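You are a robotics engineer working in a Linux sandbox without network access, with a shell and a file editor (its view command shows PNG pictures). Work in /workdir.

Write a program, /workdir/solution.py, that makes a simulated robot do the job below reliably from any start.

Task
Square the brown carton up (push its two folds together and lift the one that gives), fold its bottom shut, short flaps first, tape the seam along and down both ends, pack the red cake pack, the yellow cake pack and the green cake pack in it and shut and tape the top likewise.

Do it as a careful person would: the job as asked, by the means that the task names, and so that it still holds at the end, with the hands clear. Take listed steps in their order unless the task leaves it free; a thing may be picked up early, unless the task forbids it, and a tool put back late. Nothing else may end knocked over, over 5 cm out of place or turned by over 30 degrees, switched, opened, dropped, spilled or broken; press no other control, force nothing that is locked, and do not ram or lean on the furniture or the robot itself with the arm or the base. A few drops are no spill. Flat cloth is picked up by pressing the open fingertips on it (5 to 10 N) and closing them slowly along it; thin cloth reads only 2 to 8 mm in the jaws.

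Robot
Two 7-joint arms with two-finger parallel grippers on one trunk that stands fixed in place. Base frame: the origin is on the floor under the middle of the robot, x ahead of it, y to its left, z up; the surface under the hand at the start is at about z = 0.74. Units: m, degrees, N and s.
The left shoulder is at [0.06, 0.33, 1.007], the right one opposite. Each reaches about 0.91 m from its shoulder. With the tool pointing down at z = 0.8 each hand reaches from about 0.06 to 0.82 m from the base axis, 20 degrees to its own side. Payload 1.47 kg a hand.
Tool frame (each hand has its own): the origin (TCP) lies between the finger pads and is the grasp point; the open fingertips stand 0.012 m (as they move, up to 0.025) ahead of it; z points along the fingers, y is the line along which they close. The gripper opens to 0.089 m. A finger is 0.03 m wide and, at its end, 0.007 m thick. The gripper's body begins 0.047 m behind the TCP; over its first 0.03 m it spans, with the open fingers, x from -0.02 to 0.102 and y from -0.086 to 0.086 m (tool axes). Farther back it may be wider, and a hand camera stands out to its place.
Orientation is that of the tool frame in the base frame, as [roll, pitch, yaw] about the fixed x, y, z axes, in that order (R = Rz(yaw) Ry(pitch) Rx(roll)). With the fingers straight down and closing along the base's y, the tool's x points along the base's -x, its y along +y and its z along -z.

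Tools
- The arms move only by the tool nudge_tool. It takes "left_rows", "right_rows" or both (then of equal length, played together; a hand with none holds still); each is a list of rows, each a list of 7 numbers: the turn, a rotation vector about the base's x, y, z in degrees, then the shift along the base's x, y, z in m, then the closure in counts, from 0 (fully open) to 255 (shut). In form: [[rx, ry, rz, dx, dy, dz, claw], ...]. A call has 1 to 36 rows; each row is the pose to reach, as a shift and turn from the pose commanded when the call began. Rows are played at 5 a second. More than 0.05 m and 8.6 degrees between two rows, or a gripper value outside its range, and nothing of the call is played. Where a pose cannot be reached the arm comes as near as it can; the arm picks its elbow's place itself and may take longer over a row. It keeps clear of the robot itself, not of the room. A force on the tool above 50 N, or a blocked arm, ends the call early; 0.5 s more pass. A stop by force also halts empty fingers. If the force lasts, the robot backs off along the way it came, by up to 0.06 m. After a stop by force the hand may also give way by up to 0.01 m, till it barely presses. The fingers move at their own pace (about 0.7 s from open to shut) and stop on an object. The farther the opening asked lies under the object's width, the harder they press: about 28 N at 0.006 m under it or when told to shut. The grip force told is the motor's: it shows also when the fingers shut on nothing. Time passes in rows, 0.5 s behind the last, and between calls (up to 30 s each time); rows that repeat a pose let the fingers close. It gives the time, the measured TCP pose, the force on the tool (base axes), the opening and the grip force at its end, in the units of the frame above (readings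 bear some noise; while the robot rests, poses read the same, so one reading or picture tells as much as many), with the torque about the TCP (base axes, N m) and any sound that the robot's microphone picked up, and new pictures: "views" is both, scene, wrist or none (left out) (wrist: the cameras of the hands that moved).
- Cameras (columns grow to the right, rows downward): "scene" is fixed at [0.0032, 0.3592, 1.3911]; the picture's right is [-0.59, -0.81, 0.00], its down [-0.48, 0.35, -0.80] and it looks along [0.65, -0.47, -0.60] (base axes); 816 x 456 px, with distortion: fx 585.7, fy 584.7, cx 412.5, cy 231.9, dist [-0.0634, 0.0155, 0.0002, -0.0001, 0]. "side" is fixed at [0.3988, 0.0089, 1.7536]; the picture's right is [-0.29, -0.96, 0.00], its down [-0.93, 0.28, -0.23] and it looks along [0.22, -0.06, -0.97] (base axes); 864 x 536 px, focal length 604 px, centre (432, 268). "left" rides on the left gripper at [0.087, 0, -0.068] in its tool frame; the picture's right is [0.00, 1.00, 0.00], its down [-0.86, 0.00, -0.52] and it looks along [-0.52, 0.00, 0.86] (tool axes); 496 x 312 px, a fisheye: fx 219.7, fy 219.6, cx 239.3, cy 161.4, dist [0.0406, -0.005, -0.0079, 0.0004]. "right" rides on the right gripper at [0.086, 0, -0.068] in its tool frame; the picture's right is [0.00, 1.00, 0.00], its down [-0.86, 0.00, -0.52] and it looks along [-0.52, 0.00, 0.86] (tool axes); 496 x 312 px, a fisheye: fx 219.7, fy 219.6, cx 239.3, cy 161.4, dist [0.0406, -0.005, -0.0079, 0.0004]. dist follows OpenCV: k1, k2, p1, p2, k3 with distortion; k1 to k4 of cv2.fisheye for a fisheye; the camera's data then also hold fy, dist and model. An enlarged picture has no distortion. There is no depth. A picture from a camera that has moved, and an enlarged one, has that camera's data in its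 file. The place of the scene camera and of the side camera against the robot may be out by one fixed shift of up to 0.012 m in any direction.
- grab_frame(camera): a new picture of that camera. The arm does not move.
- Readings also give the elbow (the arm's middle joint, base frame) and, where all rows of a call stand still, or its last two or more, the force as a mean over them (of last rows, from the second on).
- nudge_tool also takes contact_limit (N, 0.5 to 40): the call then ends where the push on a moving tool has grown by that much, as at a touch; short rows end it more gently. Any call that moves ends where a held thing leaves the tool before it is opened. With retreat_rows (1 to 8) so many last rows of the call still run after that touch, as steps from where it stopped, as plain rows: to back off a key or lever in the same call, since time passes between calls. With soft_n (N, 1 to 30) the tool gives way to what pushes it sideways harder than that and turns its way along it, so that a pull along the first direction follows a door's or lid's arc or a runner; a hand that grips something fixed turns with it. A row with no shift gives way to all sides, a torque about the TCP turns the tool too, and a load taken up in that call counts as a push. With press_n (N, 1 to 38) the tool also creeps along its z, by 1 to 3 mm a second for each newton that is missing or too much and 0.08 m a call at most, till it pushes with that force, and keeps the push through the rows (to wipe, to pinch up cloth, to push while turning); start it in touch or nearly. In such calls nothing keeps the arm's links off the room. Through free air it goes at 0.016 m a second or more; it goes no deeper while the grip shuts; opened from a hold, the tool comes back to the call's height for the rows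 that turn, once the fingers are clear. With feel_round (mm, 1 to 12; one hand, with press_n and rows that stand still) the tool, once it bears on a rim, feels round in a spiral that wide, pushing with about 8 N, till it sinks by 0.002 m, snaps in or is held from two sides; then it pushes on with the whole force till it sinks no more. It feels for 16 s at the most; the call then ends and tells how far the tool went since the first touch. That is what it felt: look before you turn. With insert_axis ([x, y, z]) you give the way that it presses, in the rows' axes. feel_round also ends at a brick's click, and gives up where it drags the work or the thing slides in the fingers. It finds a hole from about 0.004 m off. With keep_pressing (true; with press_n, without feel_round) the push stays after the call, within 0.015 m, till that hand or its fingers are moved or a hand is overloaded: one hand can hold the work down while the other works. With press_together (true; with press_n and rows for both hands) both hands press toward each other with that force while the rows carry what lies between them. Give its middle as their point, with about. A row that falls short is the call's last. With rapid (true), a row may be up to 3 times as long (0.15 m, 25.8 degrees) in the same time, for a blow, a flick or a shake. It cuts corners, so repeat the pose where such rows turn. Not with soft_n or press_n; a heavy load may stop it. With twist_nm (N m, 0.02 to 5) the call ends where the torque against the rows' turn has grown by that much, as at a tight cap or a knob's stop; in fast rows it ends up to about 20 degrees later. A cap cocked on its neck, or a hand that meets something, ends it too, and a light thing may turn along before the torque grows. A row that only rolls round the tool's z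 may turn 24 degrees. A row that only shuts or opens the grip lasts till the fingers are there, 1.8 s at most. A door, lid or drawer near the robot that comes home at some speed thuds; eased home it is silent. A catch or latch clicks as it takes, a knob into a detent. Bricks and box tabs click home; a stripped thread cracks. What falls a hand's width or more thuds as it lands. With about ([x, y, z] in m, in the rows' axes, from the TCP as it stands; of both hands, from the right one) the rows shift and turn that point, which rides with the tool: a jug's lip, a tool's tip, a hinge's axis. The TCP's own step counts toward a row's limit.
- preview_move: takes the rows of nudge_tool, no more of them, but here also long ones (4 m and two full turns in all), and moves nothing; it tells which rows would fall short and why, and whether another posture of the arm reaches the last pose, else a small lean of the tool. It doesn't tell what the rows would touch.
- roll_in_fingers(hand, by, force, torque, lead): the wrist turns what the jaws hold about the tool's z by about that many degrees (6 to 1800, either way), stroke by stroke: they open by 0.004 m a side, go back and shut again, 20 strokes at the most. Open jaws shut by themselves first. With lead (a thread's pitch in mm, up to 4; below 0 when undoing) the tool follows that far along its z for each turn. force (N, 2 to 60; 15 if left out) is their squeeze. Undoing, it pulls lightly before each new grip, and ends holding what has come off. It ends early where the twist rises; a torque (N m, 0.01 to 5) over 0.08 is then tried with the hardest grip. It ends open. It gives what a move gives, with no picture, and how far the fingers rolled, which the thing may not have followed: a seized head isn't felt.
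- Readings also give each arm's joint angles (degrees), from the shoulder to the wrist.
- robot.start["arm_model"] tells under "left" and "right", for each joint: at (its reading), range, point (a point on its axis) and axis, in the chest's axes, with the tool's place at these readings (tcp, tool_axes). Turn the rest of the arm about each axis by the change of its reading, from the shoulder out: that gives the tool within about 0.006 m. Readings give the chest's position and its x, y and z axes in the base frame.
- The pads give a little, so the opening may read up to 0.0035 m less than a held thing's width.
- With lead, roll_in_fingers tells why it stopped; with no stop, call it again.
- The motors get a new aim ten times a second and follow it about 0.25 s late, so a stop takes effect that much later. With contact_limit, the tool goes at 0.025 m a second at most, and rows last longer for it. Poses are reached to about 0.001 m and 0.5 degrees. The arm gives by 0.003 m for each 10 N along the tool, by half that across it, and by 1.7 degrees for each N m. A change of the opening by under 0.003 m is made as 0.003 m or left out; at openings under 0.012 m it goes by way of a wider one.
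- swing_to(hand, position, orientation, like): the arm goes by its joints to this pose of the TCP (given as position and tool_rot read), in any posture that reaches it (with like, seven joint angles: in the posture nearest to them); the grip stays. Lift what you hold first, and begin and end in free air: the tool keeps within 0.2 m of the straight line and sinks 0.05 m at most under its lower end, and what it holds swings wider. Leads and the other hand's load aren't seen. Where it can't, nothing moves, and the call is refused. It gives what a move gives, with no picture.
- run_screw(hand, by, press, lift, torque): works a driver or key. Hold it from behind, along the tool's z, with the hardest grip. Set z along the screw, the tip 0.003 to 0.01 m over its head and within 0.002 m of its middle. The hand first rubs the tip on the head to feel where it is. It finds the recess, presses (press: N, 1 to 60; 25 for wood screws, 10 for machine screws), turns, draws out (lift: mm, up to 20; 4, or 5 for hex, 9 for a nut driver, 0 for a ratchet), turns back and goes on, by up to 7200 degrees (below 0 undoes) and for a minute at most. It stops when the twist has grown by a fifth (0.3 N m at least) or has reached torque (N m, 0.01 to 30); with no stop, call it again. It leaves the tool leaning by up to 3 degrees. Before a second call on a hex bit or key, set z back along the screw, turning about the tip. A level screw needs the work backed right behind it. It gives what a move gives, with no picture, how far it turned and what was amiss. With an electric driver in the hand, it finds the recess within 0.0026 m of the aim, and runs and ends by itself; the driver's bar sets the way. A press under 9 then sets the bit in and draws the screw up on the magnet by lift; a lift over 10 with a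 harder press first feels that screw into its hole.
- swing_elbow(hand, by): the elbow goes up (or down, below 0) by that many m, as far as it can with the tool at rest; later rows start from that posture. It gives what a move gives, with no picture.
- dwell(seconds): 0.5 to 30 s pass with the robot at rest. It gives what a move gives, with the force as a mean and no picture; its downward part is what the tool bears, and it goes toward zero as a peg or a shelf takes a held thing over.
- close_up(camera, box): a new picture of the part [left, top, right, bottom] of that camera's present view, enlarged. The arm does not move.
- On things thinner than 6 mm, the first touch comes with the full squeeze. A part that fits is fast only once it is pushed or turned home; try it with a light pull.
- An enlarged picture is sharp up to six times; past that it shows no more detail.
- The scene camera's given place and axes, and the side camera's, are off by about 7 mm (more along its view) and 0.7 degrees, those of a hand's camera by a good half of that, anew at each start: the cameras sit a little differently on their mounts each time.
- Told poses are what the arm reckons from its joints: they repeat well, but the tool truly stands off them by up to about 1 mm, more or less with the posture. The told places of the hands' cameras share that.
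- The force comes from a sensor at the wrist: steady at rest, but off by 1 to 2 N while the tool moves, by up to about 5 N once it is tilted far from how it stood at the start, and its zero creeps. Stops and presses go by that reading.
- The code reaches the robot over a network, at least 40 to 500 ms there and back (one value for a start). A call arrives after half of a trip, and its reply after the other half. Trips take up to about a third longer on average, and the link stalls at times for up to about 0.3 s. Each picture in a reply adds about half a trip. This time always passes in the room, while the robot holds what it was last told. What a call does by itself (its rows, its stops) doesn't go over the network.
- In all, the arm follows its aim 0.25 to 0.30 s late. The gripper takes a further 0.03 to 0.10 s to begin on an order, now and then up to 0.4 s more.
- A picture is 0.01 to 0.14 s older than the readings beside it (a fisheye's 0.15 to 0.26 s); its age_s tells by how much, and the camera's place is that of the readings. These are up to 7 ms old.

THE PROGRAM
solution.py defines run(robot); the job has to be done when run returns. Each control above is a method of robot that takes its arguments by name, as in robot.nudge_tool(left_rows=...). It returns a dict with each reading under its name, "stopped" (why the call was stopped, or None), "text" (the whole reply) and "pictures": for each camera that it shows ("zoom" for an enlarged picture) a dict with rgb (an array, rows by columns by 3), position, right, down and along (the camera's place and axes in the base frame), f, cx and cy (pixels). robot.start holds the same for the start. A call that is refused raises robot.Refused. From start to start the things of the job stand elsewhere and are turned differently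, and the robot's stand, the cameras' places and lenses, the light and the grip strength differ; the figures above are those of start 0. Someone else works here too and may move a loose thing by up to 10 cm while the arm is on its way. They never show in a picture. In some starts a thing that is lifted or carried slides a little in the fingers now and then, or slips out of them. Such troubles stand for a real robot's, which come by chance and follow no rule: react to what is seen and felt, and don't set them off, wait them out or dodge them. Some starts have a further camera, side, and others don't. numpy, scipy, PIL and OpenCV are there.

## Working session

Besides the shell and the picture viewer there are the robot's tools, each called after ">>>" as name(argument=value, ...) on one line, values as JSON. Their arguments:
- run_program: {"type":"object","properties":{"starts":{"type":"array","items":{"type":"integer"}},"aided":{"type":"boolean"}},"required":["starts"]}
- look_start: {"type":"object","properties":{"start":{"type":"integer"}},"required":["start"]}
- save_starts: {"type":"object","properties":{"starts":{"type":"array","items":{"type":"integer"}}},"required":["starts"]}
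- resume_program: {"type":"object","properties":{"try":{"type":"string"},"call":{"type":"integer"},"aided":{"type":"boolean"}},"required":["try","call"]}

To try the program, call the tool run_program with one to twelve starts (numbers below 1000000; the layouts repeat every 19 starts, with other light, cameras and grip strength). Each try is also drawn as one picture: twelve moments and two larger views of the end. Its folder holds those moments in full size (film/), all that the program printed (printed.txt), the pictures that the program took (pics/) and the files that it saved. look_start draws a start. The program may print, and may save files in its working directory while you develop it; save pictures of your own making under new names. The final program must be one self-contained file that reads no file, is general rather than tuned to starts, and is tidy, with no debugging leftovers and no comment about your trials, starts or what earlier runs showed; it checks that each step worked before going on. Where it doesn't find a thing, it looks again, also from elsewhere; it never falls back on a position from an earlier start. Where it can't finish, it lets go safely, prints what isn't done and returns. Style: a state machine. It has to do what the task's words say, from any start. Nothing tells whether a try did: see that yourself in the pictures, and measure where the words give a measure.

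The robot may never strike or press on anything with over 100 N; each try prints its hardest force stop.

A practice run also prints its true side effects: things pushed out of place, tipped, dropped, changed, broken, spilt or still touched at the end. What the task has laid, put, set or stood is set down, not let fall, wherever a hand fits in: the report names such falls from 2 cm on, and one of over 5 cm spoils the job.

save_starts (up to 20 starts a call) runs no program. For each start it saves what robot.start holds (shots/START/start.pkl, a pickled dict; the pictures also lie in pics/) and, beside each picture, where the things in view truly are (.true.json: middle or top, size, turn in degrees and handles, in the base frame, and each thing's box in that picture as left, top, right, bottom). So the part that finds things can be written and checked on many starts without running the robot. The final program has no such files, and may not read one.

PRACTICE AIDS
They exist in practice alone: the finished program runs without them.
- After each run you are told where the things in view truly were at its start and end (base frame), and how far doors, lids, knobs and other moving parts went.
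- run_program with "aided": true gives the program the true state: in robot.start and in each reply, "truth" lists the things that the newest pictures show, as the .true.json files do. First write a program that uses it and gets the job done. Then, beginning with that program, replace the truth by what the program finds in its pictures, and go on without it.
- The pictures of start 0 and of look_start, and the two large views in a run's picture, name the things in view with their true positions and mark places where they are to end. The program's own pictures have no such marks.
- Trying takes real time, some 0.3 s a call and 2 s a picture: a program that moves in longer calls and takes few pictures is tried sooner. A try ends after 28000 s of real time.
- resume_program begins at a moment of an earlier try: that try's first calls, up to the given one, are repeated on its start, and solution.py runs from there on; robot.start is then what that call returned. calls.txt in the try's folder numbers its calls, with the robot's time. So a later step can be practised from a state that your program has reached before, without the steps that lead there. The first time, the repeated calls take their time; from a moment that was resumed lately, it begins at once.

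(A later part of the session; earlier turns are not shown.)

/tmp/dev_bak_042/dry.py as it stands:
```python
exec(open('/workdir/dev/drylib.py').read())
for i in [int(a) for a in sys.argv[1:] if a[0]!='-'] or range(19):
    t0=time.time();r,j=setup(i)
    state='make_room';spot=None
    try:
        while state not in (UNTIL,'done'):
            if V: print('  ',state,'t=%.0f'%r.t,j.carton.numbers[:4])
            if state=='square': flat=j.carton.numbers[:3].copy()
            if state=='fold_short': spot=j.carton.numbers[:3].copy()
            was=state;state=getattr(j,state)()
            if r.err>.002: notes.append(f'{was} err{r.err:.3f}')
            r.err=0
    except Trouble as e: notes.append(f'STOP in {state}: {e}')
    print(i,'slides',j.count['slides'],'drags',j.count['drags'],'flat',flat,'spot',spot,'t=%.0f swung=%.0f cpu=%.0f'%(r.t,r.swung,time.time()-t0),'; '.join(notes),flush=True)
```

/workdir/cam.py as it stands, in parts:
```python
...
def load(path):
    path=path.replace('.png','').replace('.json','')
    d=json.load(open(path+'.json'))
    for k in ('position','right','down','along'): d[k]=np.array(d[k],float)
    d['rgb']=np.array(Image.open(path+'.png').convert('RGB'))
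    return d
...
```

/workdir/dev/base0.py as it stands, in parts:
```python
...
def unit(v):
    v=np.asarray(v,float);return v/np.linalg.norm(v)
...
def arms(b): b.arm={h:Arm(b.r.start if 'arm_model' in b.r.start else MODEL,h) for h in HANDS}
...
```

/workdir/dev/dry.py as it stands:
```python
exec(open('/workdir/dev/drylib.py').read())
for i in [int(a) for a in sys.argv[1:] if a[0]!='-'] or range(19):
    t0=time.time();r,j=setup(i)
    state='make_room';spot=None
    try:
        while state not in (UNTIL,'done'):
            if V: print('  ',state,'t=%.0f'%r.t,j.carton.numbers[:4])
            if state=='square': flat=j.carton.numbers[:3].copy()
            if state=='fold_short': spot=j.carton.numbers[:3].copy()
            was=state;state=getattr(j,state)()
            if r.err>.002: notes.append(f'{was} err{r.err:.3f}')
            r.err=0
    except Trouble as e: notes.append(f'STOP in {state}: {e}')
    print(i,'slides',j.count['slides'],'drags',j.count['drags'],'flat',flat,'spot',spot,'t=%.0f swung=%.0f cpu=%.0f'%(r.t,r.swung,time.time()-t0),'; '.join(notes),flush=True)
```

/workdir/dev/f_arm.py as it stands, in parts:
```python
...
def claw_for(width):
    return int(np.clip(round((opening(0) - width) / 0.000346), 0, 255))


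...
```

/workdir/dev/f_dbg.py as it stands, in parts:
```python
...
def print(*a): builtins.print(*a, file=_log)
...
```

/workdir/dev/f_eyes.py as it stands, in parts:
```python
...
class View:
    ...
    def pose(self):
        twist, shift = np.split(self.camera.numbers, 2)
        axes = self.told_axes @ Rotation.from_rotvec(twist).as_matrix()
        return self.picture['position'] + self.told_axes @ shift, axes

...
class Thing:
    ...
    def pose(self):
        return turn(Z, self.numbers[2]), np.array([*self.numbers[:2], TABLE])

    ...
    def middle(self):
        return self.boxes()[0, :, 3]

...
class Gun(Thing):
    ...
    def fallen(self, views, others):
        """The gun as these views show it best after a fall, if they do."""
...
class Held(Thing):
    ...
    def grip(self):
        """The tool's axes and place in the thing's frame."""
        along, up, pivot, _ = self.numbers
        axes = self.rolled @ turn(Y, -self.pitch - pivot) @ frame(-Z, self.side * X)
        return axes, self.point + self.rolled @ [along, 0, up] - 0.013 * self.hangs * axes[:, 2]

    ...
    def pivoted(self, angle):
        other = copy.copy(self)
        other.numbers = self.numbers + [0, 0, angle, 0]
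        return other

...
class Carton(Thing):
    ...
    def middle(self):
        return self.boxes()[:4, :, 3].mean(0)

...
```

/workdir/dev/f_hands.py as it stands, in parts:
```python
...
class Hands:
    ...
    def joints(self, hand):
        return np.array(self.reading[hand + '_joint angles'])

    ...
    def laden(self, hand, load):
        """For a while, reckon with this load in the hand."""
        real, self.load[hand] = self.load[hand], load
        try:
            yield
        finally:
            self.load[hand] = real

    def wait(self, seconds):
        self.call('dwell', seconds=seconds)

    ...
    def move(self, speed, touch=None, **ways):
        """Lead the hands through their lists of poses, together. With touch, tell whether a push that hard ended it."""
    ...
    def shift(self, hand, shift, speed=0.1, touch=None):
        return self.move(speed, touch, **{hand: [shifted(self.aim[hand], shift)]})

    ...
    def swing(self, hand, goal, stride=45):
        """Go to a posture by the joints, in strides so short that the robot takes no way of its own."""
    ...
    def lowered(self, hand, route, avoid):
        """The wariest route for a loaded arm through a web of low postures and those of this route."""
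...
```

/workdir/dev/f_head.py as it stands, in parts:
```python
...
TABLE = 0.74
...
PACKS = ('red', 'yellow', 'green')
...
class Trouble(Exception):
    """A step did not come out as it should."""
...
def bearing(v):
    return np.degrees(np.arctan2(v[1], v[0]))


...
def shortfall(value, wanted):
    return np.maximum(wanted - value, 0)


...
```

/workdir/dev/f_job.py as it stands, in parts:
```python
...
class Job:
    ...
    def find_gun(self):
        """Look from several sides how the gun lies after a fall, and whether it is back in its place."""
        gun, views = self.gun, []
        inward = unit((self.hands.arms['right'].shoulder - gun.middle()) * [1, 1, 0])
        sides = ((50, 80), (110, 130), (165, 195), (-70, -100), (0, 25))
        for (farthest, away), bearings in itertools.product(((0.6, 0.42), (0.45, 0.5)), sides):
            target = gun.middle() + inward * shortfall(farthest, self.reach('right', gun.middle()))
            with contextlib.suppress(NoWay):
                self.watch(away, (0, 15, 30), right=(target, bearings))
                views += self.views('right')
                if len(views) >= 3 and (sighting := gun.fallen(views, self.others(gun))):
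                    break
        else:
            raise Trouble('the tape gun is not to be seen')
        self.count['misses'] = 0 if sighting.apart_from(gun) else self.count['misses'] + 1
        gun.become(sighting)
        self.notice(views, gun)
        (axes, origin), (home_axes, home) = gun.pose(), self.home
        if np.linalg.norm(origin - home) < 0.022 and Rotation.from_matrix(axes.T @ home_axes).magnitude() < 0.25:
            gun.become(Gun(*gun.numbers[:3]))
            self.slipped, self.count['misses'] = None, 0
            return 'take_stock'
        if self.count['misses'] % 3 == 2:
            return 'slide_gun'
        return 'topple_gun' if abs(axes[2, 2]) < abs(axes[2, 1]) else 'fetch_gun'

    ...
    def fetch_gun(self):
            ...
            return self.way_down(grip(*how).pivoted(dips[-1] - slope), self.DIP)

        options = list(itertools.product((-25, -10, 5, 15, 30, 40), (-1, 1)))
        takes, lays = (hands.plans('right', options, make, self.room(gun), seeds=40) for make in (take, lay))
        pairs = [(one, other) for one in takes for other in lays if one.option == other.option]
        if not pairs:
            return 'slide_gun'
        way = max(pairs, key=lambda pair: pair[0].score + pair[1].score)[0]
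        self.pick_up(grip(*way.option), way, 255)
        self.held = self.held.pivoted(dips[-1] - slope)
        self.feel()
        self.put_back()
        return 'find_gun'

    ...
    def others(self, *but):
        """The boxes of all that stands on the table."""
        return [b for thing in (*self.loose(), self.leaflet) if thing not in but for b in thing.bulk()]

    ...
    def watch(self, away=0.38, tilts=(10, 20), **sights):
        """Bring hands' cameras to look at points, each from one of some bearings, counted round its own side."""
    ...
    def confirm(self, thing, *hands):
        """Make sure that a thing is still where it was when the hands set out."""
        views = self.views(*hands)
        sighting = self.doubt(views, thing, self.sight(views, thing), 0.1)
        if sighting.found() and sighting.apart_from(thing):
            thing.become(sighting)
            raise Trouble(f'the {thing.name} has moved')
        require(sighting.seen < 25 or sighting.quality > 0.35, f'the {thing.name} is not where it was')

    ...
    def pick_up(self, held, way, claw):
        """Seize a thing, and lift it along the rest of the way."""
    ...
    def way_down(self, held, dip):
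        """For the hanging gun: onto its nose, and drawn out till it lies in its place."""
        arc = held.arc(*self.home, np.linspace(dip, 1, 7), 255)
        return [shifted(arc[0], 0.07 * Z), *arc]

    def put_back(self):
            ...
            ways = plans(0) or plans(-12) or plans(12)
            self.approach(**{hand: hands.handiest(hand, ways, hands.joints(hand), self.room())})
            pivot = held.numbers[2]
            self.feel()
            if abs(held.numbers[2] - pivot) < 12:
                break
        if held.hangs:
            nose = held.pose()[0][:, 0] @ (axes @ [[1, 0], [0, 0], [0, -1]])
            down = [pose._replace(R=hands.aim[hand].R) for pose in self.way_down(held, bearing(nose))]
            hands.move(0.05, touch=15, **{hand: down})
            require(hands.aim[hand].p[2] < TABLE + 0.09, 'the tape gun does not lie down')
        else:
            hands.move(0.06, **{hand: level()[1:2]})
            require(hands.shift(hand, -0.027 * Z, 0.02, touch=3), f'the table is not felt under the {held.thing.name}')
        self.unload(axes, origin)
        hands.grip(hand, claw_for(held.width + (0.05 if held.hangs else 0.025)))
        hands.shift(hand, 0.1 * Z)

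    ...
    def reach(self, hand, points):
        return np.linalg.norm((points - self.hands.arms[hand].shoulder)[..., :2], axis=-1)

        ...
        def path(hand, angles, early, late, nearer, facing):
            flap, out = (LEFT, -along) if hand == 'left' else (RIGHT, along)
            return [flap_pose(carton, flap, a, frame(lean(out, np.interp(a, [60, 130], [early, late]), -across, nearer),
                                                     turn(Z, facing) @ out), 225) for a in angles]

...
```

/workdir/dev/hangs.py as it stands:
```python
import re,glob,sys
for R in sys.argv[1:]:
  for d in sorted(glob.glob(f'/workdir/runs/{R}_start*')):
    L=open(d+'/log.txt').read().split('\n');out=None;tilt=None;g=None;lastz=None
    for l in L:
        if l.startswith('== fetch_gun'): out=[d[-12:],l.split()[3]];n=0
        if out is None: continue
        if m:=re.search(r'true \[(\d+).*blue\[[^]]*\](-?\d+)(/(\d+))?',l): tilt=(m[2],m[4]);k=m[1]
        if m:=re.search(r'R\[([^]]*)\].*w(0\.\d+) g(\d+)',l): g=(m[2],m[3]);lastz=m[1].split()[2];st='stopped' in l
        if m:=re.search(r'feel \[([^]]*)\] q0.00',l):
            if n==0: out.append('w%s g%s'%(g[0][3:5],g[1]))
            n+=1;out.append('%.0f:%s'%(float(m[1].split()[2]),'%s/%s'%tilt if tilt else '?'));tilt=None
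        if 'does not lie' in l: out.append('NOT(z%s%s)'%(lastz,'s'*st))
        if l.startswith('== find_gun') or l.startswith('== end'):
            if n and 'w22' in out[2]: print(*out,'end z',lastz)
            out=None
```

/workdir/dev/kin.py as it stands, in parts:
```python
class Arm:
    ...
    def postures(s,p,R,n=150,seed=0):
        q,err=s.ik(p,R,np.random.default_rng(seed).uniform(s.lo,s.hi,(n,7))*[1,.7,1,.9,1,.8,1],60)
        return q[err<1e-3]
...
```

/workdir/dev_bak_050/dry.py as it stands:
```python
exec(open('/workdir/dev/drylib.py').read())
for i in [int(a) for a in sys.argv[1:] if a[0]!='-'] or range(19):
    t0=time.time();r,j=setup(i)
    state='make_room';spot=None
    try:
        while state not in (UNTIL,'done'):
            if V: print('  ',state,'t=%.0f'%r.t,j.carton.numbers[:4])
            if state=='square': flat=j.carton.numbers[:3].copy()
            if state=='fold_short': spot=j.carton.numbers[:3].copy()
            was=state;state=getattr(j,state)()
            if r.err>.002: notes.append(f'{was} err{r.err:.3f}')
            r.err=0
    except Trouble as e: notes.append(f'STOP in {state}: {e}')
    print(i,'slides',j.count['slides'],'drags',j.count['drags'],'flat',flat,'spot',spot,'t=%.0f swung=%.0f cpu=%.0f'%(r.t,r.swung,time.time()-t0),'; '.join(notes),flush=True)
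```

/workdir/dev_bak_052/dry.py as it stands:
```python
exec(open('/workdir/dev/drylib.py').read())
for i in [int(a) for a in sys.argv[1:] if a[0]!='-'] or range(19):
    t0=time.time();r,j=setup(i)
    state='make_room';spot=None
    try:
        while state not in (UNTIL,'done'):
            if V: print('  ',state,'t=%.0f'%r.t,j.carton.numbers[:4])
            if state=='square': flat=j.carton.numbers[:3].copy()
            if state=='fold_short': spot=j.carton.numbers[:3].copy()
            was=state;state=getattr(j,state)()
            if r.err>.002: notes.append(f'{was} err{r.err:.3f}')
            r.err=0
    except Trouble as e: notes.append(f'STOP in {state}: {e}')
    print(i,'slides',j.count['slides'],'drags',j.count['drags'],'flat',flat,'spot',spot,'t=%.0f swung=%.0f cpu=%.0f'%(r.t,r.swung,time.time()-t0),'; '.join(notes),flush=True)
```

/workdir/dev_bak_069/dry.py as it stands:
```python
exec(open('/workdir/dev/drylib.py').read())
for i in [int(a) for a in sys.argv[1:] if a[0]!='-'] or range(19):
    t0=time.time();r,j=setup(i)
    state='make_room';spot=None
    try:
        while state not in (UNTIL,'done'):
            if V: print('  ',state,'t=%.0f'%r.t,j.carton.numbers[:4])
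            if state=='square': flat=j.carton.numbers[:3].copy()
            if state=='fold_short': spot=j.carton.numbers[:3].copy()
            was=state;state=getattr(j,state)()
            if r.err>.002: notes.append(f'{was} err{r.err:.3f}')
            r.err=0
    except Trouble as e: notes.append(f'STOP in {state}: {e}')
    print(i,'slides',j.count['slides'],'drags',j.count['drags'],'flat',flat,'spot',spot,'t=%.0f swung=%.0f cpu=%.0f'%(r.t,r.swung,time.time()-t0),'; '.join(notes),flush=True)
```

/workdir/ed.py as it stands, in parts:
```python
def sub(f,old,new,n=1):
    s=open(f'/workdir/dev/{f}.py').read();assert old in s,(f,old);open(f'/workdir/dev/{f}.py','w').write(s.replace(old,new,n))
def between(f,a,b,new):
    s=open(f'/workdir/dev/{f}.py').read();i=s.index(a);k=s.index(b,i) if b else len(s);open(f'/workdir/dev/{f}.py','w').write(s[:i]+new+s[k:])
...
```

```bash
cd /workdir && cat ed.py && python3 dev/hangs.py 070 | cut -c1-170 | head -80; grep -n "def opening" -A14 dev/f_*.py
```

```text
def sub(f,old,new,n=1):
    s=open(f'/workdir/dev/{f}.py').read();assert old in s,(f,old);open(f'/workdir/dev/{f}.py','w').write(s.replace(old,new,n))
def between(f,a,b,new):
    s=open(f'/workdir/dev/{f}.py').read();i=s.index(a);k=s.index(b,i) if b else len(s);open(f'/workdir/dev/{f}.py','w').write(s[:i]+new+s[k:])
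def rs(f,old,new):
    """whitespace-insensitive replace"""
    import re
    p=f'/workdir/dev/{f}.py'; s=open(p).read()
    m=list(re.finditer(r'\s+'.join(map(re.escape,old.split())),s)); assert len(m)==1,(f,old,len(m))
    open(p,'w').write(s[:m[0].start()]+new+s[m[0].end():])
070_start249 450 w22 g24 61:103/132 61:-4/69 NOT(z1.007s) 67:-4/61 end z 0.887
070_start249 641 w22 g24 58:-8/42 58:-4/46 end z 0.887
070_start249 1013 w22 g25 57:81/50 57:-5/60 end z 0.886
070_start249 1212 w22 g25 49:-14/130 49:-6/57 end z 0.883
070_start250 437 w22 g19 65:33/114 62:-1/65 end z 0.882
070_start250 550 w22 g20 61:107/120 61:-1/61 end z 0.882
070_start250 783 w22 g20 72:103/109 63:-2/67 end z 0.883
070_start250 1002 w22 g20 68:141/111 62:-2/67 end z 0.882
070_start252 279 w22 g28 65:98/172 65:-163/119 end z 0.906
070_start253 295 w22 g21 71:87/118 71:-24/69 NOT(z1.007s) 74:-24/62 NOT(z1.s) 74:-24/63 NOT(z1.002s) 77:-23/59 end z 0.887
070_start256 300 w22 g28 67:92/120 end z 1.1
070_start256 380 w22 g27 56:-68/53 50:-17/61 end z 0.887
070_start256 602 w22 g28 53:-39/128 50:-18/58 end z 0.885
070_start256 819 w22 g28 60:104/123 60:-19/58 end z 0.882
070_start256 1109 w22 g28 63:61/118 60:-19/60 NOT(z0.896s) 60:-18/60 NOT(z0.897s) 57:-19/63 NOT(z0.998s) 57:-18/61 NOT(z0.994s) 57:-18/62 NOT(z0.898s) 57:-18/59 end z 0.8
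070_start258 651 w22 g28 66:133/117 66:15/58 end z 0.881
070_start258 798 w22 g28 55:70/124 55:15/57 end z 0.882
070_start258 895 w22 g28 64:96/121 64:14/56 end z 0.885
070_start263 284 w22 g28 67:101/124 67:-15/67 NOT(z1.004s) 70:-14/62 NOT(z0.997s) 73:-14/60 NOT(z0.996s) 76:-14/61 end z 0.887
070_start263 927 w22 g28 63:55/119 63:-14/58 end z 0.883
070_start263 1042 w22 g27 56:77/126 56:-14/58 end z 0.882
070_start264 267 w22 g22 67:131/113 61:20/63 end z 0.882
070_start264 461 w22 g22 67:168/111 58:19/68 end z 0.883
070_start264 595 w22 g22 58:105/125 55:19/64 end z 0.882
070_start264 763 w22 g22 56:129/54 56:18/66 end z 0.887
070_start264 871 w22 g22 64:123/116 64:18/60 end z 0.882
070_start264 1004 w22 g22 63:114/120 63:18/61 end z 0.881
070_start264 1113 w22 g22 57:92/58 57:18/66 end z 0.886
070_start264 1371 w22 g22 67:127/112 64:17/62 end z 0.883
070_start265 275 w22 g26 42:109/143 42:1/67 NOT(z0.991s) end z 1.214
070_start265 310 w22 g26 65:-29/127 65:1/70 NOT(z1.007s) 65:1/61 end z 0.886
070_start265 520 w22 g26 75:74/119 75:3/68 NOT(z1.001s) 75:1/66 NOT(z1.002s) end z 1.248
070_start265 569 w22 g26 49:-45/132 40:2/56 end z 0.992
070_start265 715 w22 g26 64:102/114 64:1/58 end z 0.882
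070_start265 850 w22 g26 71:79/122 71:2/68 NOT(z1.007s) 74:1/61 end z 0.886
070_start265 991 w22 g26 56:83/112 53:1/63 end z 0.882
dev/f_arm.py:5:def opening(claw):
dev/f_arm.py-6-    return max(0.0888 - 0.000346 * claw, 0.0)
dev/f_arm.py-7-
dev/f_arm.py-8-
dev/f_arm.py-9-def claw_for(width):
dev/f_arm.py-10-    return int(np.clip(round((opening(0) - width) / 0.000346), 0, 255))
dev/f_arm.py-11-
dev/f_arm.py-12-
dev/f_arm.py-13-def fingertip(claw):
dev/f_arm.py-14-    """How far the fingertips stand ahead of the TCP."""
dev/f_arm.py-15-    return np.interp(claw, [0, 95, 140], [0.012, 0.022, 0.0245])
dev/f_arm.py-16-
dev/f_arm.py-17-
dev/f_arm.py-18-def hand_balls(claw):
dev/f_arm.py-19-    """Balls (x, y, z, radius) that stand for a hand, in its tool frame; the first FINGERS of them are the fingers."""
```

```bash
cd /workdir && awk '/== fetch_gun call 279/{f=1} f' runs/070_start252/log.txt | sed -E 's/ +/ /g' | sed -E 's/(bb|bt|fb|ft|lb|lt|rb|rt)=[-0-9]* ?//g; s/(red|yellow|green)\[[^]]*\][-0-9\/.]*//g' | cut -c1-170 | head -26; grep -n "^28[0-9]\|^29[0-9]" runs/070_start252/calls.txt | cut -c1-120 | head -20; python3 - <<'E'
import pickle,sys
sys.path.insert(0,'/workdir')
f=open('/workdir/runs/070_start252/dump.pkl','rb')
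while True:
    try: r=pickle.load(f)
    except Exception: break
    if r['kind']=='views' and r['job'][0].get('held') and min(r['n'].values())>279:
        h=r['job'][0]['held'][2]; print(r['n'],{k:h[k] for k in ('pitch','side','numbers','point')})
E
```

```text
== fetch_gun call 279 t=518 cpu=129
 [280] nudge t=532 R[ 0.535 -0.528 1.106] F[0. 0. 0.8] w0.0715 g0 
 true [284] C[ 0.496 -0.122 0.866] O[ 0.495 -0.122] yaw -69.4 up [-0. -1. 0.] tilt 0.0 th 89.9    blue[0.531, -0.45, 0.767]99/176
 fit Gun[ 0.531 -0.459][ 98.948 -3.092 171.922 0. ] q0.56/63
 [285] nudge t=540 R[ 0.535 -0.578 0.823] F[-0.2 0.1 0.8] w0.0715 g0 
 [286] nudge t=543 R[ 0.535 -0.578 0.772] F[-0.2 0. 0.3] w0.0715 g0 
 [287] nudge t=544 R[ 0.535 -0.578 0.772] F[-0.8 -0.7 0.3] w0.0221 g28 
 [288] nudge t=552 R[ 0.477 -0.436 1.113] F[ 0.1 0. -3.9] w0.0221 g28 
 true [290] C[ 0.496 -0.122 0.866] O[ 0.495 -0.122] yaw -69.4 up [-0. -1. 0.] tilt 0.0 th 89.9    blue[0.478, -0.308, 1.096]98/172
 feel [ 0. 0. 65.092 0. ] q0.00/0
 [292] swing right [-24. -13. 4. 108. 9. 80. 61.] -> [-34. -5. 21. 111. 13. 45. -8.] 9.2s gaps 0.006 0.257 GOT [-30. -5. 17. 111. 13. 45. -8.]
 true [296] C[ 0.496 -0.122 0.866] O[ 0.495 -0.122] yaw -69.4 up [-0. -1. 0.] tilt 0.0 th 89.9    blue[0.431, -0.524, 0.977]-163/119
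 feel [ 0. 0. 65.092 0. ] q0.00/0
 [297] nudge t=582 R[ 0.345 -0.569 0.807] F[-0.3 1. -0.2] w0.0221 g28 stopped=stopped in row 36 (right hand): the force on the tool changed by as much as was asked; the c
 [298] nudge t=584 R[ 0.345 -0.57 0.806] F[0.1 0. 0.5] w0.0712 g0 heard=thud
 [299] nudge t=586 R[ 0.344 -0.569 0.906] F[-0.1 0.5 0.7] w0.0712 g0 
== find_gun call 299 t=586 cpu=138
 [302] swing right [ -50. -16. -14. 155. 64. 53. -127.] -> [ 74. 14. -118. 101. 12. 85. 4.] 5.4s gaps 0.107 0.328 GOT [ 70. 16. -115. 101. 14. 86. 2.]
 [303] nudge t=592 R[ 0.423 -0.594 1.098] F[-0.1 0.2 0.7] w0.0888 g0 
 true [305] C[ 0.496 -0.122 0.866] O[ 0.495 -0.122] yaw -69.4 up [-0. -1. 0.] tilt 0.0 th 89.9   
 true [308] C[ 0.496 -0.122 0.866] O[ 0.495 -0.122] yaw -69.4 up [-0. -1. 0.] tilt 0.0 th 89.9   
 true [311] C[ 0.496 -0.122 0.866] O[ 0.495 -0.122] yaw -69.4 up [-0. -1. 0.] tilt 0.0 th 89.9   
 [314] swing right [ 56. 48. -142. 128. 42. 98. 72.] -> [ 91. -16. -72. 112. -37. 96. -44.] 5.8s gaps 0.058 0.177 GOT [ 87. -13. -70. 112. -35. 94. -46.]
 true [316] C[ 0.496 -0.122 0.866] O[ 0.495 -0.122] yaw -69.4 up [-0. -1. 0.] tilt 0.0 th 89.9   
 true [319] C[ 0.496 -0.122 0.866] O[ 0.495 -0.122] yaw -69.4 up [-0. -1. 0.] tilt 0.0 th 89.9   
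 true [322] C[ 0.496 -0.122 0.866] O[ 0.495 -0.122] yaw -69.4 up [-0. -1. 0.] tilt 0.0 th 89.9   
280:280 532.0 s nudge_tool
281:281 533.8 s swing_to
282:282 535.5 s swing_to
283:283 536.6 s dwell
284:284 536.8 s grab_frame
285:285 540.2 s nudge_tool
286:286 542.8 s nudge_tool
287:287 544.5 s nudge_tool
288:288 552.1 s nudge_tool
289:289 553.3 s dwell
290:290 553.4 s grab_frame
291:291 561.0 s swing_to
292:292 562.5 s swing_to
293:293 564.2 s swing_to
294:294 565.8 s swing_to
295:295 566.9 s dwell
296:296 567.0 s grab_frame
297:297 582.5 s nudge_tool
298:298 584.0 s nudge_tool
299:299 585.7 s nudge_tool
{'right': 290} {'pitch': np.float64(1.9079585755836064), 'side': -1, 'numbers': array([ 0.        ,  0.        , 65.09204142,  0.        ]), 'point': array([-0.1295, -0.0175,  0.029 ])}
{'right': 296} {'pitch': np.float64(1.9079585755836064), 'side': -1, 'numbers': array([ 0.        ,  0.        , 65.09204142,  0.        ]), 'point': array([-0.1295, -0.0175,  0.029 ])}
```

```bash
cd /workdir && python3 - <<'E'
from ed import *
sub('f_job','''        """Make sure that a thing is still where it was when the hands set out."""
        views = self.views(*hands)
''','''        """Make sure that a thing is still where it was when the hands set out. One view cannot tell of a fallen gun."""
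        if thing is self.slipped:
            return
        views = self.views(*hands)
''')
sub('f_job','''        self.pick_up(grip(*way.option), way, 255)
        self.held = self.held.pivoted(dips[-1] - slope)
''','''        held = grip(*way.option)
        self.pick_up(held, way, claw_for(held.width - 0.002))
        hands.grip('right', 255)
        self.held = held.pivoted(dips[-1] - slope)
''')
sub('f_job','''            down = [pose._replace(R=hands.aim[hand].R) for pose in self.way_down(held, bearing(nose))]
            hands.move(0.05, touch=15, **{hand: down})
''','''            for pose in self.way_down(held, bearing(nose)):
                jammed = hands.move(0.05, touch=12, **{hand: [pose._replace(R=hands.aim[hand].R)]})
                if jammed and hands.aim[hand].p[2] > TABLE + 0.09:
                    hands.shift(hand, -0.035 * axes[:, 0], 0.04)
''')
between('f_job','''        gun, views = self.gun, []
        inward''','''        else:
            raise Trouble('the tape gun is not to be seen')''','''        gun, views = self.gun, []
        rounds = ('right', 0.6, 0.42), ('left', 0.6, 0.45), ('right', 0.45, 0.5)
        sides = (50, 80), (110, 130), (165, 195), (-70, -100), (0, 25)
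        for (hand, farthest, away), bearings in itertools.product(rounds, sides):
            inward = unit((self.hands.arms[hand].shoulder - gun.middle()) * [1, 1, 0])
            target = gun.middle() + inward * shortfall(farthest, self.reach(hand, gun.middle()))
            with contextlib.suppress(NoWay):
                self.watch(away, (0, 15, 30), **{hand: (target, bearings)})
                views += self.views(hand)
                if len(views) >= 3 and (sighting := gun.fallen(views, self.others(gun))):
                    break
''')
E
grep -n "class Gun" -A75 dev/f_eyes.py; grep -n "class Pack" -A45 dev/f_eyes.py; awk '/TRIAL 6 begins/{f=1} f' runs/070_start256/log.txt | sed -E 's/ +/ /g' | grep -v "swing\|plan \| fit " | sed -E 's/(bb|bt|fb|ft|lb|lt|rb|rt)=[-0-9]* ?//g; s/(red|yellow|green)\[[^]]*\][-0-9\/.]*//g; s/ C\[.*th [0-9.]*//' | cut -c1-130 | awk '/fetch_gun call 1109/{f=1} f' | head -44
```

```text
341:class Gun(Thing):
342-    """The tape gun: x runs along the handle toward the roller, z along the roll's axle, away from the side plate.
343-
344-    It belongs on that plate. Its last three numbers count only after a fall: pitch, roll, how far it is raised."""
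345-    name, yaws, period = 'tape gun', np.arange(-180, 180, 6), 360
346-    HANDLE, ROLL, ROLLER = np.array([[-0.0915, -0.0175, 0.029], [0.033, 0.01, 0.029], [0.140, -0.049, 0.029]])
347-    NOSE = ROLLER + 0.012 * X
348-    ROLLER_RADIUS = 0.014
349-    swivel = 8  # how far it is apt to pivot in the jaws
350-    outline = (-0.153, 0.153), (-0.06, 0.06)
351-
352-    def __init__(self, x, y, yaw, *tumble):
353-        self.spread = np.array([0.05, 0.05, 20, *((15, 15, 0.03) if tumble else (0, 0, 0))])
354-        self.tolerance = 0.018 if tumble else 0.007
355-        super().__init__(x, y, yaw, *(tumble or (0, 0, 0)))
356-        self.marks = self.marks[(self.marks[:, 0] == 0) | (self.marks[:, 1] != 0)]  # of the discs, only the rims
357-
358-    def pose(self):
359-        x, y, yaw, pitch, roll, rise = self.numbers
360-        axes = turn(Z, yaw) @ turn(Y, pitch) @ turn(X, roll)
361-        return axes, [x, y, TABLE + rise] + self.ROLL[2] * (Z - axes[:, 2])
362-
363-    def balls(self):
364-        return np.array([*((*(self.ROLL + 0.028 * heading(a)), 0.031) for a in range(0, 360, 60)),
365-                         (0.14, -0.049, 0.042, 0.016), (0.14, -0.049, 0.016, 0.016), (0.105, -0.03, 0.029, 0.028),
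366-                         (-0.14, -0.0175, 0.029, 0.018), (-0.11, -0.0175, 0.029, 0.018)])
367-
368-    @staticmethod
369-    @functools.cache
370-    def parts():
371-        return [('blue', box(Gun.HANDLE + 0.0025 * X, EYE, [0.128, 0.022, 0.028])),
372-                *((f'blue hub {s}', b) for s in (-1, 1) for b in disc(Gun.ROLL + s * 0.0248 * Z, 0.0365, 0.002)),
373-                *(('tape', b) for b in disc(Gun.ROLL, 0.053, 0.0496)),
374-                ('', box([0.115, -0.042, 0.027], EYE, [0.078, 0.042, 0.05])),
375-                ('', box([0.012, -0.011, 0.001], EYE, [0.105, 0.064, 0.002])),
376-                ('', box([0.085, -0.028, 0.001], turn(Z, -44), [0.1, 0.04, 0.002]))]
377-
378-    def pattern(self):
379-        return [('blue', 0.04, (-0.15, -0.03, -0.029, -0.006), 1), ('blue', 0.053, (0.005, 0.061, -0.018, 0.038), 1),
380-                ('tape', 0.053, (-0.02, 0.086, -0.043, 0.063), 1)]
381-
382-    def bulk(self):
383-        return placed([self.parts()[0][1], box([0.067, 0, 0.029], EYE, [0.174, 0.125, 0.058])], *self.pose())
384-
385-    def settle(self):
386-        """Set a fallen gun that seems to lie about on the table exactly on it. Tell whether it can lie as it seems."""
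387-        lowest = corners(self.boxes())[:, 2].min() - TABLE
388-        if abs(lowest) < 0.02:
389-            self.numbers[5] -= lowest
390-        self.spread[3:] = 0
391-        return lowest > -0.02
392-
393-    def rolled(self, roll):
394-        """A fallen gun with its handle where this one's is, and that roll."""
395-        other = Gun(*self.numbers[:4], roll, self.numbers[5])
396-        other.numbers[[0, 1, 5]] += self.middle() - other.middle()
397-        return other
398-
399-    def fallen(self, views, others):
400-        """The gun as these views show it best after a fall, if they do."""
401-        def fitted(guesses):
402-            for guess in guesses:
403-                adjust([guess], views, others)
404-            return sorted(guesses, key=Thing.merit, reverse=True)
405-
406-        fits = fitted(self.guesses(views))
407-        fits += fitted([fit.rolled(roll) for fit in fits[:3] for roll in (0, 90, 180, 270)])
408-        likely = [fit for fit in fits if fit.quality > 0.42 and fit.seen > 60 and fit.settle()]
409-        return max(likely, key=Thing.merit, default=None)
410-
411-    def guesses(self, views, count=8):
412-        """Poses of any kind near to here that have the handle where all views show blue, and the roll in its place."""
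413-        def share(kind, points):
414-            sums = sum(v.read(np.dstack([v.kinds[kind] * v.free, v.free]), points) for v in views)
415-            return sums[..., 0] / np.maximum(sums[..., 1], 2)
416-
307:class Pack(Thing):
308-    """A cake pack, lying on a face or on a long side, on the table or on the carton's floor."""
309-    swivel = 2  # how far it is apt to pivot in the jaws
310-
311-    def __init__(self, colour, x, y, yaw, size=PACK):
312-        self.colour, self.name, self.size, self.floor = colour, colour + ' pack', size, 0.0
313-        self.outline = np.outer(size[:2], (-0.5, 0.5))
314-        super().__init__(x, y, yaw)
315-
316-    def parts(self):
317-        return [('pack', box([0, 0, self.size[2] / 2], EYE, self.size))]
318-
319-    def pose(self):
320-        return turn(Z, self.numbers[2]), np.array([*self.numbers[:2], TABLE + self.floor])
321-
322-    def shapes(self):
323-        return [Pack(self.colour, *self.numbers, self.size[[0, 2, 1]])]
324-
325-    def balls(self):
326-        return np.array([(s, 0, self.size[2] / 2, 0.034) for s in (-0.042, 0, 0.042)])
327-
328-    def looks_right(self, views):
329-        b, spots = self.boxes()[0], np.array(list(itertools.product(np.linspace(-0.8, 0.8, 7), (-0.6, 0, 0.6), [1])))
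330-        top = b[:, 3] + (spots * b[:, 4]) @ b[:, :3].T
331-        shown = {colour: sum(v.read(v.kinds[colour] * v.free, top).sum() for v in views) for colour in PACKS}
332-        return shown[self.colour] == max(shown.values()) > 2
333-
334-    def pattern(self):
335-        (u, v), top = self.size[:2] / 2, self.floor + self.size[2]
336-        return [(self.colour, top, (-u, u, -v, v), 1), (self.colour, self.floor, (-u, u, -v, v), 0.5),
337-                ('pack', top, (-u, u, -v, v), 0.5),
338-                (self.colour, top, (-u - 0.03, u + 0.03, -v - 0.03, v + 0.03), -0.5)]
339-
340-
341-class Gun(Thing):
342-    """The tape gun: x runs along the handle toward the roller, z along the roll's axle, away from the side plate.
343-
344-    It belongs on that plate. Its last three numbers count only after a fall: pitch, roll, how far it is raised."""
345-    name, yaws, period = 'tape gun', np.arange(-180, 180, 6), 360
346-    HANDLE, ROLL, ROLLER = np.array([[-0.0915, -0.0175, 0.029], [0.033, 0.01, 0.029], [0.140, -0.049, 0.029]])
347-    NOSE = ROLLER + 0.012 * X
348-    ROLLER_RADIUS = 0.014
349-    swivel = 8  # how far it is apt to pivot in the jaws
350-    outline = (-0.153, 0.153), (-0.06, 0.06)
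351-
352-    def __init__(self, x, y, yaw, *tumble):
== fetch_gun call 1109 t=2547 cpu=891
 [1110] nudge t=2560 R[ 0.277 -0.003 1.021] F[ 0.4 0.2 -0.6] w0.0715 g0 
 true [1117]    blue[0.513, -0.032, 0.767]65/176
 [1118] nudge t=2573 R[ 0.454 -0.141 0.819] F[ 0.4 -0.5 -0.1] w0.0715 g0 
 [1119] nudge t=2575 R[ 0.454 -0.14 0.77 ] F[ 0.4 -0.3 -0.3] w0.0715 g0 
 [1120] nudge t=2577 R[ 0.454 -0.14 0.769] F[-0.2 -0.7 -0.5] w0.0220 g28 
 [1121] nudge t=2585 R[ 0.506 -0.001 1.113] F[ 0.3 -0.4 -4.7] w0.0220 g28 
 true [1123]    blue[0.556, 0.051, 0.992]61/118
 feel [ 0. 0. 63.497 0. ] q0.00/0
 true [1129]    blue[0.745, -0.538, 0.972]-19/60
 feel [ 0. 0. 60.497 0. ] q0.00/0
 [1130] nudge t=2615 R[ 0.56 -0.494 0.896] F[-1. 0.6 -2.3] w0.0220 g28 stopped=stopped in row 34 (right hand): the force on the to
fetch_gun: the tape gun does not lie down
== recover call 1130 t=2615 cpu=902
 [1131] nudge t=2623 R[ 0.548 -0.49 1.265] F[ 0.5 0.6 -4.5] w0.0220 g27 
 true [1135]    blue[0.747, -0.538, 0.973]-18/60
 feel [ 0. 0. 60.497 0. ] q0.00/0
 [1136] nudge t=2650 R[ 0.561 -0.494 0.897] F[-0.5 0. -0.3] w0.0220 g28 stopped=stopped in row 28 (right hand): the force on the t
recover: the tape gun does not lie down
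== recover call 1136 t=2650 cpu=913
 [1137] nudge t=2657 R[ 0.551 -0.49 1.257] F[ 0.5 1. -4.5] w0.0220 g28 
 true [1141]    blue[0.742, -0.537, 0.97]-19/63
 feel [ 0. 0. 57.497 0. ] q0.00/0
 [1142] nudge t=2680 R[ 0.632 -0.516 0.998] F[-0.1 0.5 -4. ] w0.0220 g28 stopped=stopped in row 19 (right hand): the force on the 
recover: the tape gun does not lie down
== recover call 1142 t=2680 cpu=925
 [1143] nudge t=2686 R[ 0.62 -0.512 1.26 ] F[ 0.2 0.7 -4.5] w0.0220 g27 
 true [1148]    blue[0.745, -0.539, 0.972]-18/61
 feel [ 0. 0. 57.497 0. ] q0.00/0
 [1149] nudge t=2711 R[ 0.627 -0.517 0.994] F[ 0.4 1.1 -4.9] w0.0220 g28 stopped=stopped in row 16 (right hand): the force on the 
recover: the tape gun does not lie down
== recover call 1149 t=2711 cpu=935
 [1150] nudge t=2717 R[ 0.614 -0.512 1.252] F[-0.2 0.7 -4.2] w0.0220 g28 
 true [1153]    blue[0.744, -0.537, 0.971]-18/62
 feel [ 0. 0. 57.497 0. ] q0.00/0
 [1154] nudge t=2739 R[ 0.561 -0.494 0.898] F[-1. 1. 0.4] w0.0220 g28 stopped=stopped in row 28 (right hand): the force on the too
recover: the tape gun does not lie down
== recover call 1154 t=2739 cpu=942
 [1155] nudge t=2748 R[ 0.549 -0.49 1.253] F[ 0.1 0.6 -4.8] w0.0220 g28 
 true [1159]    blue[0.749, -0.54, 0.974]-18/59
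 feel [ 0. 0. 57.497 0. ] q0.00/0
 [1160] nudge t=2773 R[ 0.544 -0.49 0.849] F[-0.1 1.1 -0.5] w0.0220 g28 
 [1161] nudge t=2777 R[ 0.534 -0.486 0.787] F[-4.1 1.7 8.7] w0.0220 g28 
 [1162] nudge t=2780 R[ 0.534 -0.485 0.786] F[ 0. 0.7 -0.4] w0.0712 g0 
```

```bash
cd /workdir && python3 - <<'E'
from ed import *
sub('f_job','jammed = hands.move(0.05, touch=12,','jammed = hands.move(0.05, touch=15,')
E
sed -n 1,60p dev/f_head.py; cat go.py; cat runs/064_start99/printed.txt | head
```

```text
"""Square up a flat carton, fold and tape its bottom, pack three cake packs in it, fold and tape its top.

The job is a state machine (class Job). Below it lie the two arms with a clearance model and a planner
(Arm, Hands), and the eyes, which fit models made of boxes to the hand cameras' pictures (View, Thing).
Lengths are in metres, angles in degrees, forces in newtons, all in the base frame unless said otherwise.
"""
import collections
import contextlib
import copy
import functools
import itertools
import re

import cv2
import numpy as np
from scipy.sparse.csgraph import dijkstra
from scipy.spatial.transform import Rotation

X, Y, Z = EYE = np.eye(3)
HANDS = ('left', 'right')
OTHER = dict(zip(HANDS, HANDS[::-1]))
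TABLE = 0.74

# The carton: length and width between its folds, the board, the flaps, and how far their hinges lie from its middle.
LENGTH, WIDTH, BOARD, FLAP = 0.210, 0.160, 0.003, 0.081
LONG_HINGE, SHORT_HINGE = 0.0457, 0.0417
PACK = np.array([0.135, 0.056, 0.038])
PACKS = ('red', 'yellow', 'green')
LEFT, RIGHT, NEAR, FAR = range(4)

Pose = collections.namedtuple('Pose', 'p R claw')
Way = collections.namedtuple('Way', 'poses postures balls option margins score')


class Trouble(Exception):
    """A step did not come out as it should."""


class NoWay(Trouble):
    """No move was found for a step, and none was made."""


def require(condition, otherwise, kind=Trouble):
    if not condition:
        raise kind(otherwise)


# ---------------------------------------------------------------------------------------------- geometry

def sin(angle):
    return np.sin(np.radians(angle))


def cos(angle):
    return np.cos(np.radians(angle))


def unit(v):
    v = np.asarray(v, float)
    return v / np.linalg.norm(v, axis=-1, keepdims=True)
#!/usr/bin/env python3
"""go.py [RUN:STATE[:k]] [-sSTATE[:skip]]  -> solution.py with the shim; prints the call to resume from"""
import sys,glob,pickle,zlib,base64,os,py_compile
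def load(run):
    out=[]
    with open(glob.glob(f'/workdir/runs/{run}*')[0]+'/dump.pkl','rb') as f:
        while True:
            try: out.append(pickle.load(f))
            except EOFError: return out
if __name__=='__main__':
    s=''.join(open(f'/workdir/dev/f_{f}.py').read() for f in 'head eyes arm hands job dbg'.split());stop={}
    for a in sys.argv[1:]:
        if a.startswith('-s'): n,*k=a[2:].split(':');stop[n]=int(k[0]) if k else 0
        elif a.startswith('-x'): s+=open(f'/workdir/dev/{a[2:]}.py').read()
        else:
            run,state,*k=a.split(':');d=[x for x in load(run) if x['kind']=='state' and x['state']==state][int(k[0]) if k else 0]
            if len(k)>1: d['state']=k[1]
            s+='SNAP=%r\n'%base64.b64encode(zlib.compress(pickle.dumps(d)));print('resume',os.path.basename(glob.glob(f'/workdir/runs/{run}*')[0]),'call',d['n'])
    open('/workdir/solution.py','w').write(s+f'STOP={stop}\n');py_compile.compile('/workdir/solution.py',doraise=True)
pack: stopped in row 5 (left hand): the held thing left the tool; the commanded pose is now the measured one
The carton is packed, and taped at both ends.
```

```bash
cd /workdir && grep -l "left the tool\|left the jaws" runs/*/log.txt runs/*/printed.txt 2>/dev/null | while read f; do grep -H "^\(pack\|push_pack\|turn_over\|straighten\):.*\(left the\)" $f; done | cut -c1-170; sed -n 150,306p dev/f_eyes.py
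```

```text
runs/056_start20/log.txt:pack: the green pack has left the jaws
runs/057_start46/log.txt:pack: stopped (left hand): the held thing left the tool; the commanded pose is now the measured one
runs/057_start50/log.txt:pack: the red pack has left the jaws
runs/060_start62/log.txt:pack: stopped in row 5 (right hand): the held thing left the tool; the commanded pose is now the measured one
runs/060_start75/log.txt:pack: the green pack has left the jaws
runs/061_start86/printed.txt:pack: stopped in row 5 (left hand): the held thing left the tool; the commanded pose is now the measured one
runs/064_start99/printed.txt:pack: stopped in row 5 (left hand): the held thing left the tool; the commanded pose is now the measured one
        on_table = (inside(places, table) > 0.015) & (np.linalg.norm(places - thing.numbers[:2], axis=-1) < reach)
        cells = int(max(np.abs(patch[2]).max() for patch in thing.pattern()) * 1.25 / self.CELL) + 1
        x, y = np.mgrid[-cells:cells + 1, -cells:cells + 1] * self.CELL
        scores = np.zeros((len(thing.yaws), *on_table.shape), np.float32)
        for score, yaw in zip(scores, thing.yaws):
            u, v = x * cos(yaw) + y * sin(yaw), y * cos(yaw) - x * sin(yaw)
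            for kind, height, (u0, u1, v0, v1), weight in thing.pattern():
                patch = (u0 < u) & (u < u1) & (v0 < v) & (v < v1)
                score += weight * cv2.filter2D(self.map(kind, height), -1, patch / patch.sum())
        scores *= on_table
        found = []
        for _ in range(count):
            k, i, j = np.unravel_index(scores.argmax(), scores.shape)
            found.append((scores[k, i, j], [self.XS[i], self.YS[j], thing.yaws[k]]))
            alike = np.abs(wrap(thing.yaws - thing.yaws[k], thing.period)) < 25
            scores[alike, max(i - 5, 0):i + 6, max(j - 5, 0):j + 6] = 0
        return [place for score, place in found if score > 0.7 * found[0][0]]


class Thing:
    """A model made of boxes, each with its kind of colour. Its numbers begin with x, y and yaw."""
    name, spread, tolerance = 'thing', np.array([0.05, 0.05, 20]), 0.007
    yaws, period, least_seen, least_quality = np.arange(-180, 0, 6), 180, 25, 0.55

    def __init__(self, *numbers):
        self.numbers = np.array(numbers, float)
        self.quality = self.seen = 0
        self.kinds = np.array([kind for kind, _ in self.parts()])
        self.marks = np.array([[i, axis, *np.insert(signs, axis, (2 * k + 1) / count - 1)]
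                               for i, (kind, b) in enumerate(self.parts()) if kind
                               for axis, count in enumerate(np.rint(b[:, 4] / 0.006).astype(int))
                               for signs in itertools.product((-1.0, 1.0), repeat=2) for k in range(count)])

    def parts(self):
        """Kinds and boxes, in its own frame. The boxes of a kind make one outline, in the colour of its first word.

        A box without a kind only hides what is behind it."""
        raise NotImplementedError

    def pattern(self):
        """What it shows from above: kinds of colour, heights, rectangles in its own frame, and weights."""
        raise NotImplementedError

    def pose(self):
        return turn(Z, self.numbers[2]), np.array([*self.numbers[:2], TABLE])

    def boxes(self):
        return placed([b for _, b in self.parts()], *self.pose())

    def bulk(self):
        """The boxes to keep clear of."""
        return self.boxes()

    def middle(self):
        return self.boxes()[0, :, 3]

    def found(self):
        return self.quality > self.least_quality and self.seen >= self.least_seen

    def merit(self):
        return self.quality ** 2 * self.seen ** 0.5

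    def looks_right(self, views):
        """Whether the outline that was found is this thing's and not another's."""
        return True

    def shapes(self):
        """Other shapes that it may have taken."""
        return []

    def apart_from(self, other):
        x, y, yaw = self.numbers[:3] - other.numbers[:3]
        return np.hypot(x, y) > self.tolerance or abs(yaw) > 6

    def become(self, other):
        vars(self).update(vars(other))

    def mark_points(self, boxes, which):
        """Places along the boxes' edges, and the directions of those edges."""
        marks = self.marks[which]
        b = boxes[marks[:, 0].astype(int)]
        return (b[:, :, 3] + np.einsum('nij,nj->ni', b[:, :, :3], marks[:, 2:] * b[:, :, 4]),
                b[np.arange(len(b)), :, marks[:, 1].astype(int)])

    def sight(self, view, others, reach):
        """Which marks lie on an outline found in the view, the planes through the camera in which it was found,
        and how many marks should show."""
        boxes, (eye, axes) = self.boxes(), view.pose()
        chosen, planes, due = [np.zeros(0, int)], [np.zeros((0, 3))], 0
        for kind in sorted(set(self.kinds) - {''}):
            which = np.flatnonzero(self.kinds[self.marks[:, 0].astype(int)] == kind)
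            points, along = self.mark_points(boxes, which)
            across = np.cross(along, unit(points - eye))
            slanted, across = np.linalg.norm(across, axis=1) > 0.3, unit(across + 1e-9)
            hits = np.isfinite([first_hit(eye, unit(points + s * across - eye), boxes[self.kinds == kind])
                                for s in (-0.006, -0.0015, 0.0015, 0.006)])
            side = (np.array([1, 1, -1, -1]) @ hits / 2).astype(int) * slanted
            which, points, along, outward = (a[side != 0] for a in (which, points, along, across * side[:, None]))
            hiding, away = [*others, *boxes[self.kinds != kind]], np.linalg.norm(points - eye, axis=1)
            clear = np.all([first_hit(eye, unit(points + s * outward - eye), hiding) > away - 0.006
                            for s in (-0.004, 0.004)], axis=0)
            if clear.any():
                offset, found, shows = view.edges(kind.split()[0], points, outward, reach)
                chosen.append(which[found & clear])
                planes.append((unit(np.cross(along, points + offset[:, None] * outward - eye)) @ axes)[found & clear])
                due += (shows & clear).sum()
        return np.concatenate(chosen), np.concatenate(planes), due


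def adjust(things, views, others, reaches=(20, 12, 6, 3, 3), cameras=()):
    """Change the numbers of the things, and of the cameras, till the outlines lie on the edges in the views."""
    owners = [*things, *cameras]
    first, spread = (np.concatenate([getattr(o, name) for o in owners]) for name in ('numbers', 'spread'))
    cuts = np.cumsum([len(o.numbers) for o in owners])[:-1]

    def misses(change):
        for owner, numbers in zip(owners, np.split(first + change * spread, cuts)):
            owner.numbers = numbers
        poses, found = [v.pose() for v in views], []
        for thing, sights in zip(things, sightings):
            boxes, parts = thing.boxes(), []
            for view, (eye, axes), (which, planes, _) in zip(views, poses, sights):
                lines = thing.mark_points(boxes, which)[0] - eye
                parts.append((lines @ axes * planes).sum(1) / view.grain(lines))
            found.append(np.concatenate(parts))
        return found

    change, one = np.zeros(len(first)), np.eye(len(first))
    for reach in reaches:
        hiding = [[*others, *(b for other in things if other is not thing for b in other.boxes())] for thing in things]
        sightings = [[thing.sight(view, boxes, reach) for view in views] for thing, boxes in zip(things, hiding)]
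        miss = np.concatenate(misses(change))
        slope = np.array([np.concatenate(misses(change + 0.01 * e)) - miss for e in one]) / 0.01
        step = 0 * change
        for scale in (1, 0.5, 0.3, 0.2, 0.2):
            weighted = slope * 0.5 / (1 + ((miss + step @ slope) / (scale * reach)) ** 2)
            step = np.linalg.solve(weighted @ slope.T + one, -weighted @ miss - change)
        change = change + step
        left = misses(change)
    for thing, sights, miss in zip(things, sightings, left):
        thing.seen = sum(due for _, _, due in sights)
        thing.quality = (np.abs(miss) < 1.5).sum() / (thing.seen + 5)


def locate(thing, views, others, table, reach):
    """A copy of the thing, fitted where it was or wherever else within reach of there it fits better."""
    was, fits = thing.numbers, []
    for x, y, yaw in [was[:3], *Plan(views).candidates(thing, table, reach)]:
        fit = copy.copy(thing)
        fit.numbers = guess = np.array([x, y, was[2] + wrap(yaw - was[2], thing.period), *was[3:]])
        adjust([fit], views, others)
        stayed = all(abs(drift) < most for drift, most in zip(fit.numbers - guess, (0.1, 0.1, 35, 30)))
        fit.quality *= stayed and fit.looks_right(views)
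        fits.append(fit)
    return max(fits, key=Thing.merit)
```

```bash
cd /workdir && cat > dev/x_pack.py <<'E'

# ---- practice only: let the packs (and the gun at the second strip) go at random points of their ways
def EXTRA(job, spy):
    H = job.hands; rng = np.random.default_rng(int(abs(sum(spy.start['left_position'])) * 1e4) + globals().get('SALT', 0))
    travel0, drops, now, unlucky = H.travel, collections.Counter(), [None], PACKS[rng.integers(3)]
    def guard(name):
        f = getattr(job, name)
        def g():
            now[0] = name; return f()
        setattr(job, name, g)
    for name in STATES: guard(name)
    def travel(hand, way, avoid):
        held, spans = job.held, ()
        if held and hand == held.hand and len(H.load[hand]):
            key = held.thing.name, now[0]
            if now[0] == 'pack': spans = [(0.2, 0.7), (0.7, 1)][:1 + (held.thing.colour == unlucky)]
            elif job.ends_taped and now[0] == 'tape': spans = [(0.8, 1)]
            elif job.ends_taped and now[0] == 'return_gun': spans = [(0.4, 0.7)]
            spans = spans[drops[key]:]
        if spans:
            drops[key] += 1; claw = H.aim[hand].claw
            route = H.lowered(hand, H.route(hand, H.joints(hand), way.postures[0], avoid), avoid)
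            L = np.r_[0, np.abs(np.diff(route, axis=0)).max(1).cumsum()]; f = rng.uniform(*spans[0]); s = f * L[-1]
            for q in route[1:][L[1:] < s]: H.swing(hand, q)
            H.swing(hand, np.array([np.interp(s, L, route[:, j]) for j in range(7)]))
            print('DROP', held.thing.name, 'at', round(f, 2), H.aim[hand].p)
            with H.laden(hand, ()):
                H.grip(hand, 30); H.wait(1.5); H.grip(hand, claw)
            raise Trouble('let go')
        return travel0(hand, way, avoid)
    H.travel = travel
E
./go.py -xx_pack && OMP_NUM_THREADS=1 timeout 200 python3 dev/dry.py 2 | tail -5
```

```text
2 slides 0 drags 1 flat [  0.5   -0.09 -85.  ] spot [  0.47  -0.15 -72.  ] t=873 swung=7225 cpu=95 r:carry.make c0.2; r:pack.way_to NONE; r:pack.way_to NONE
```

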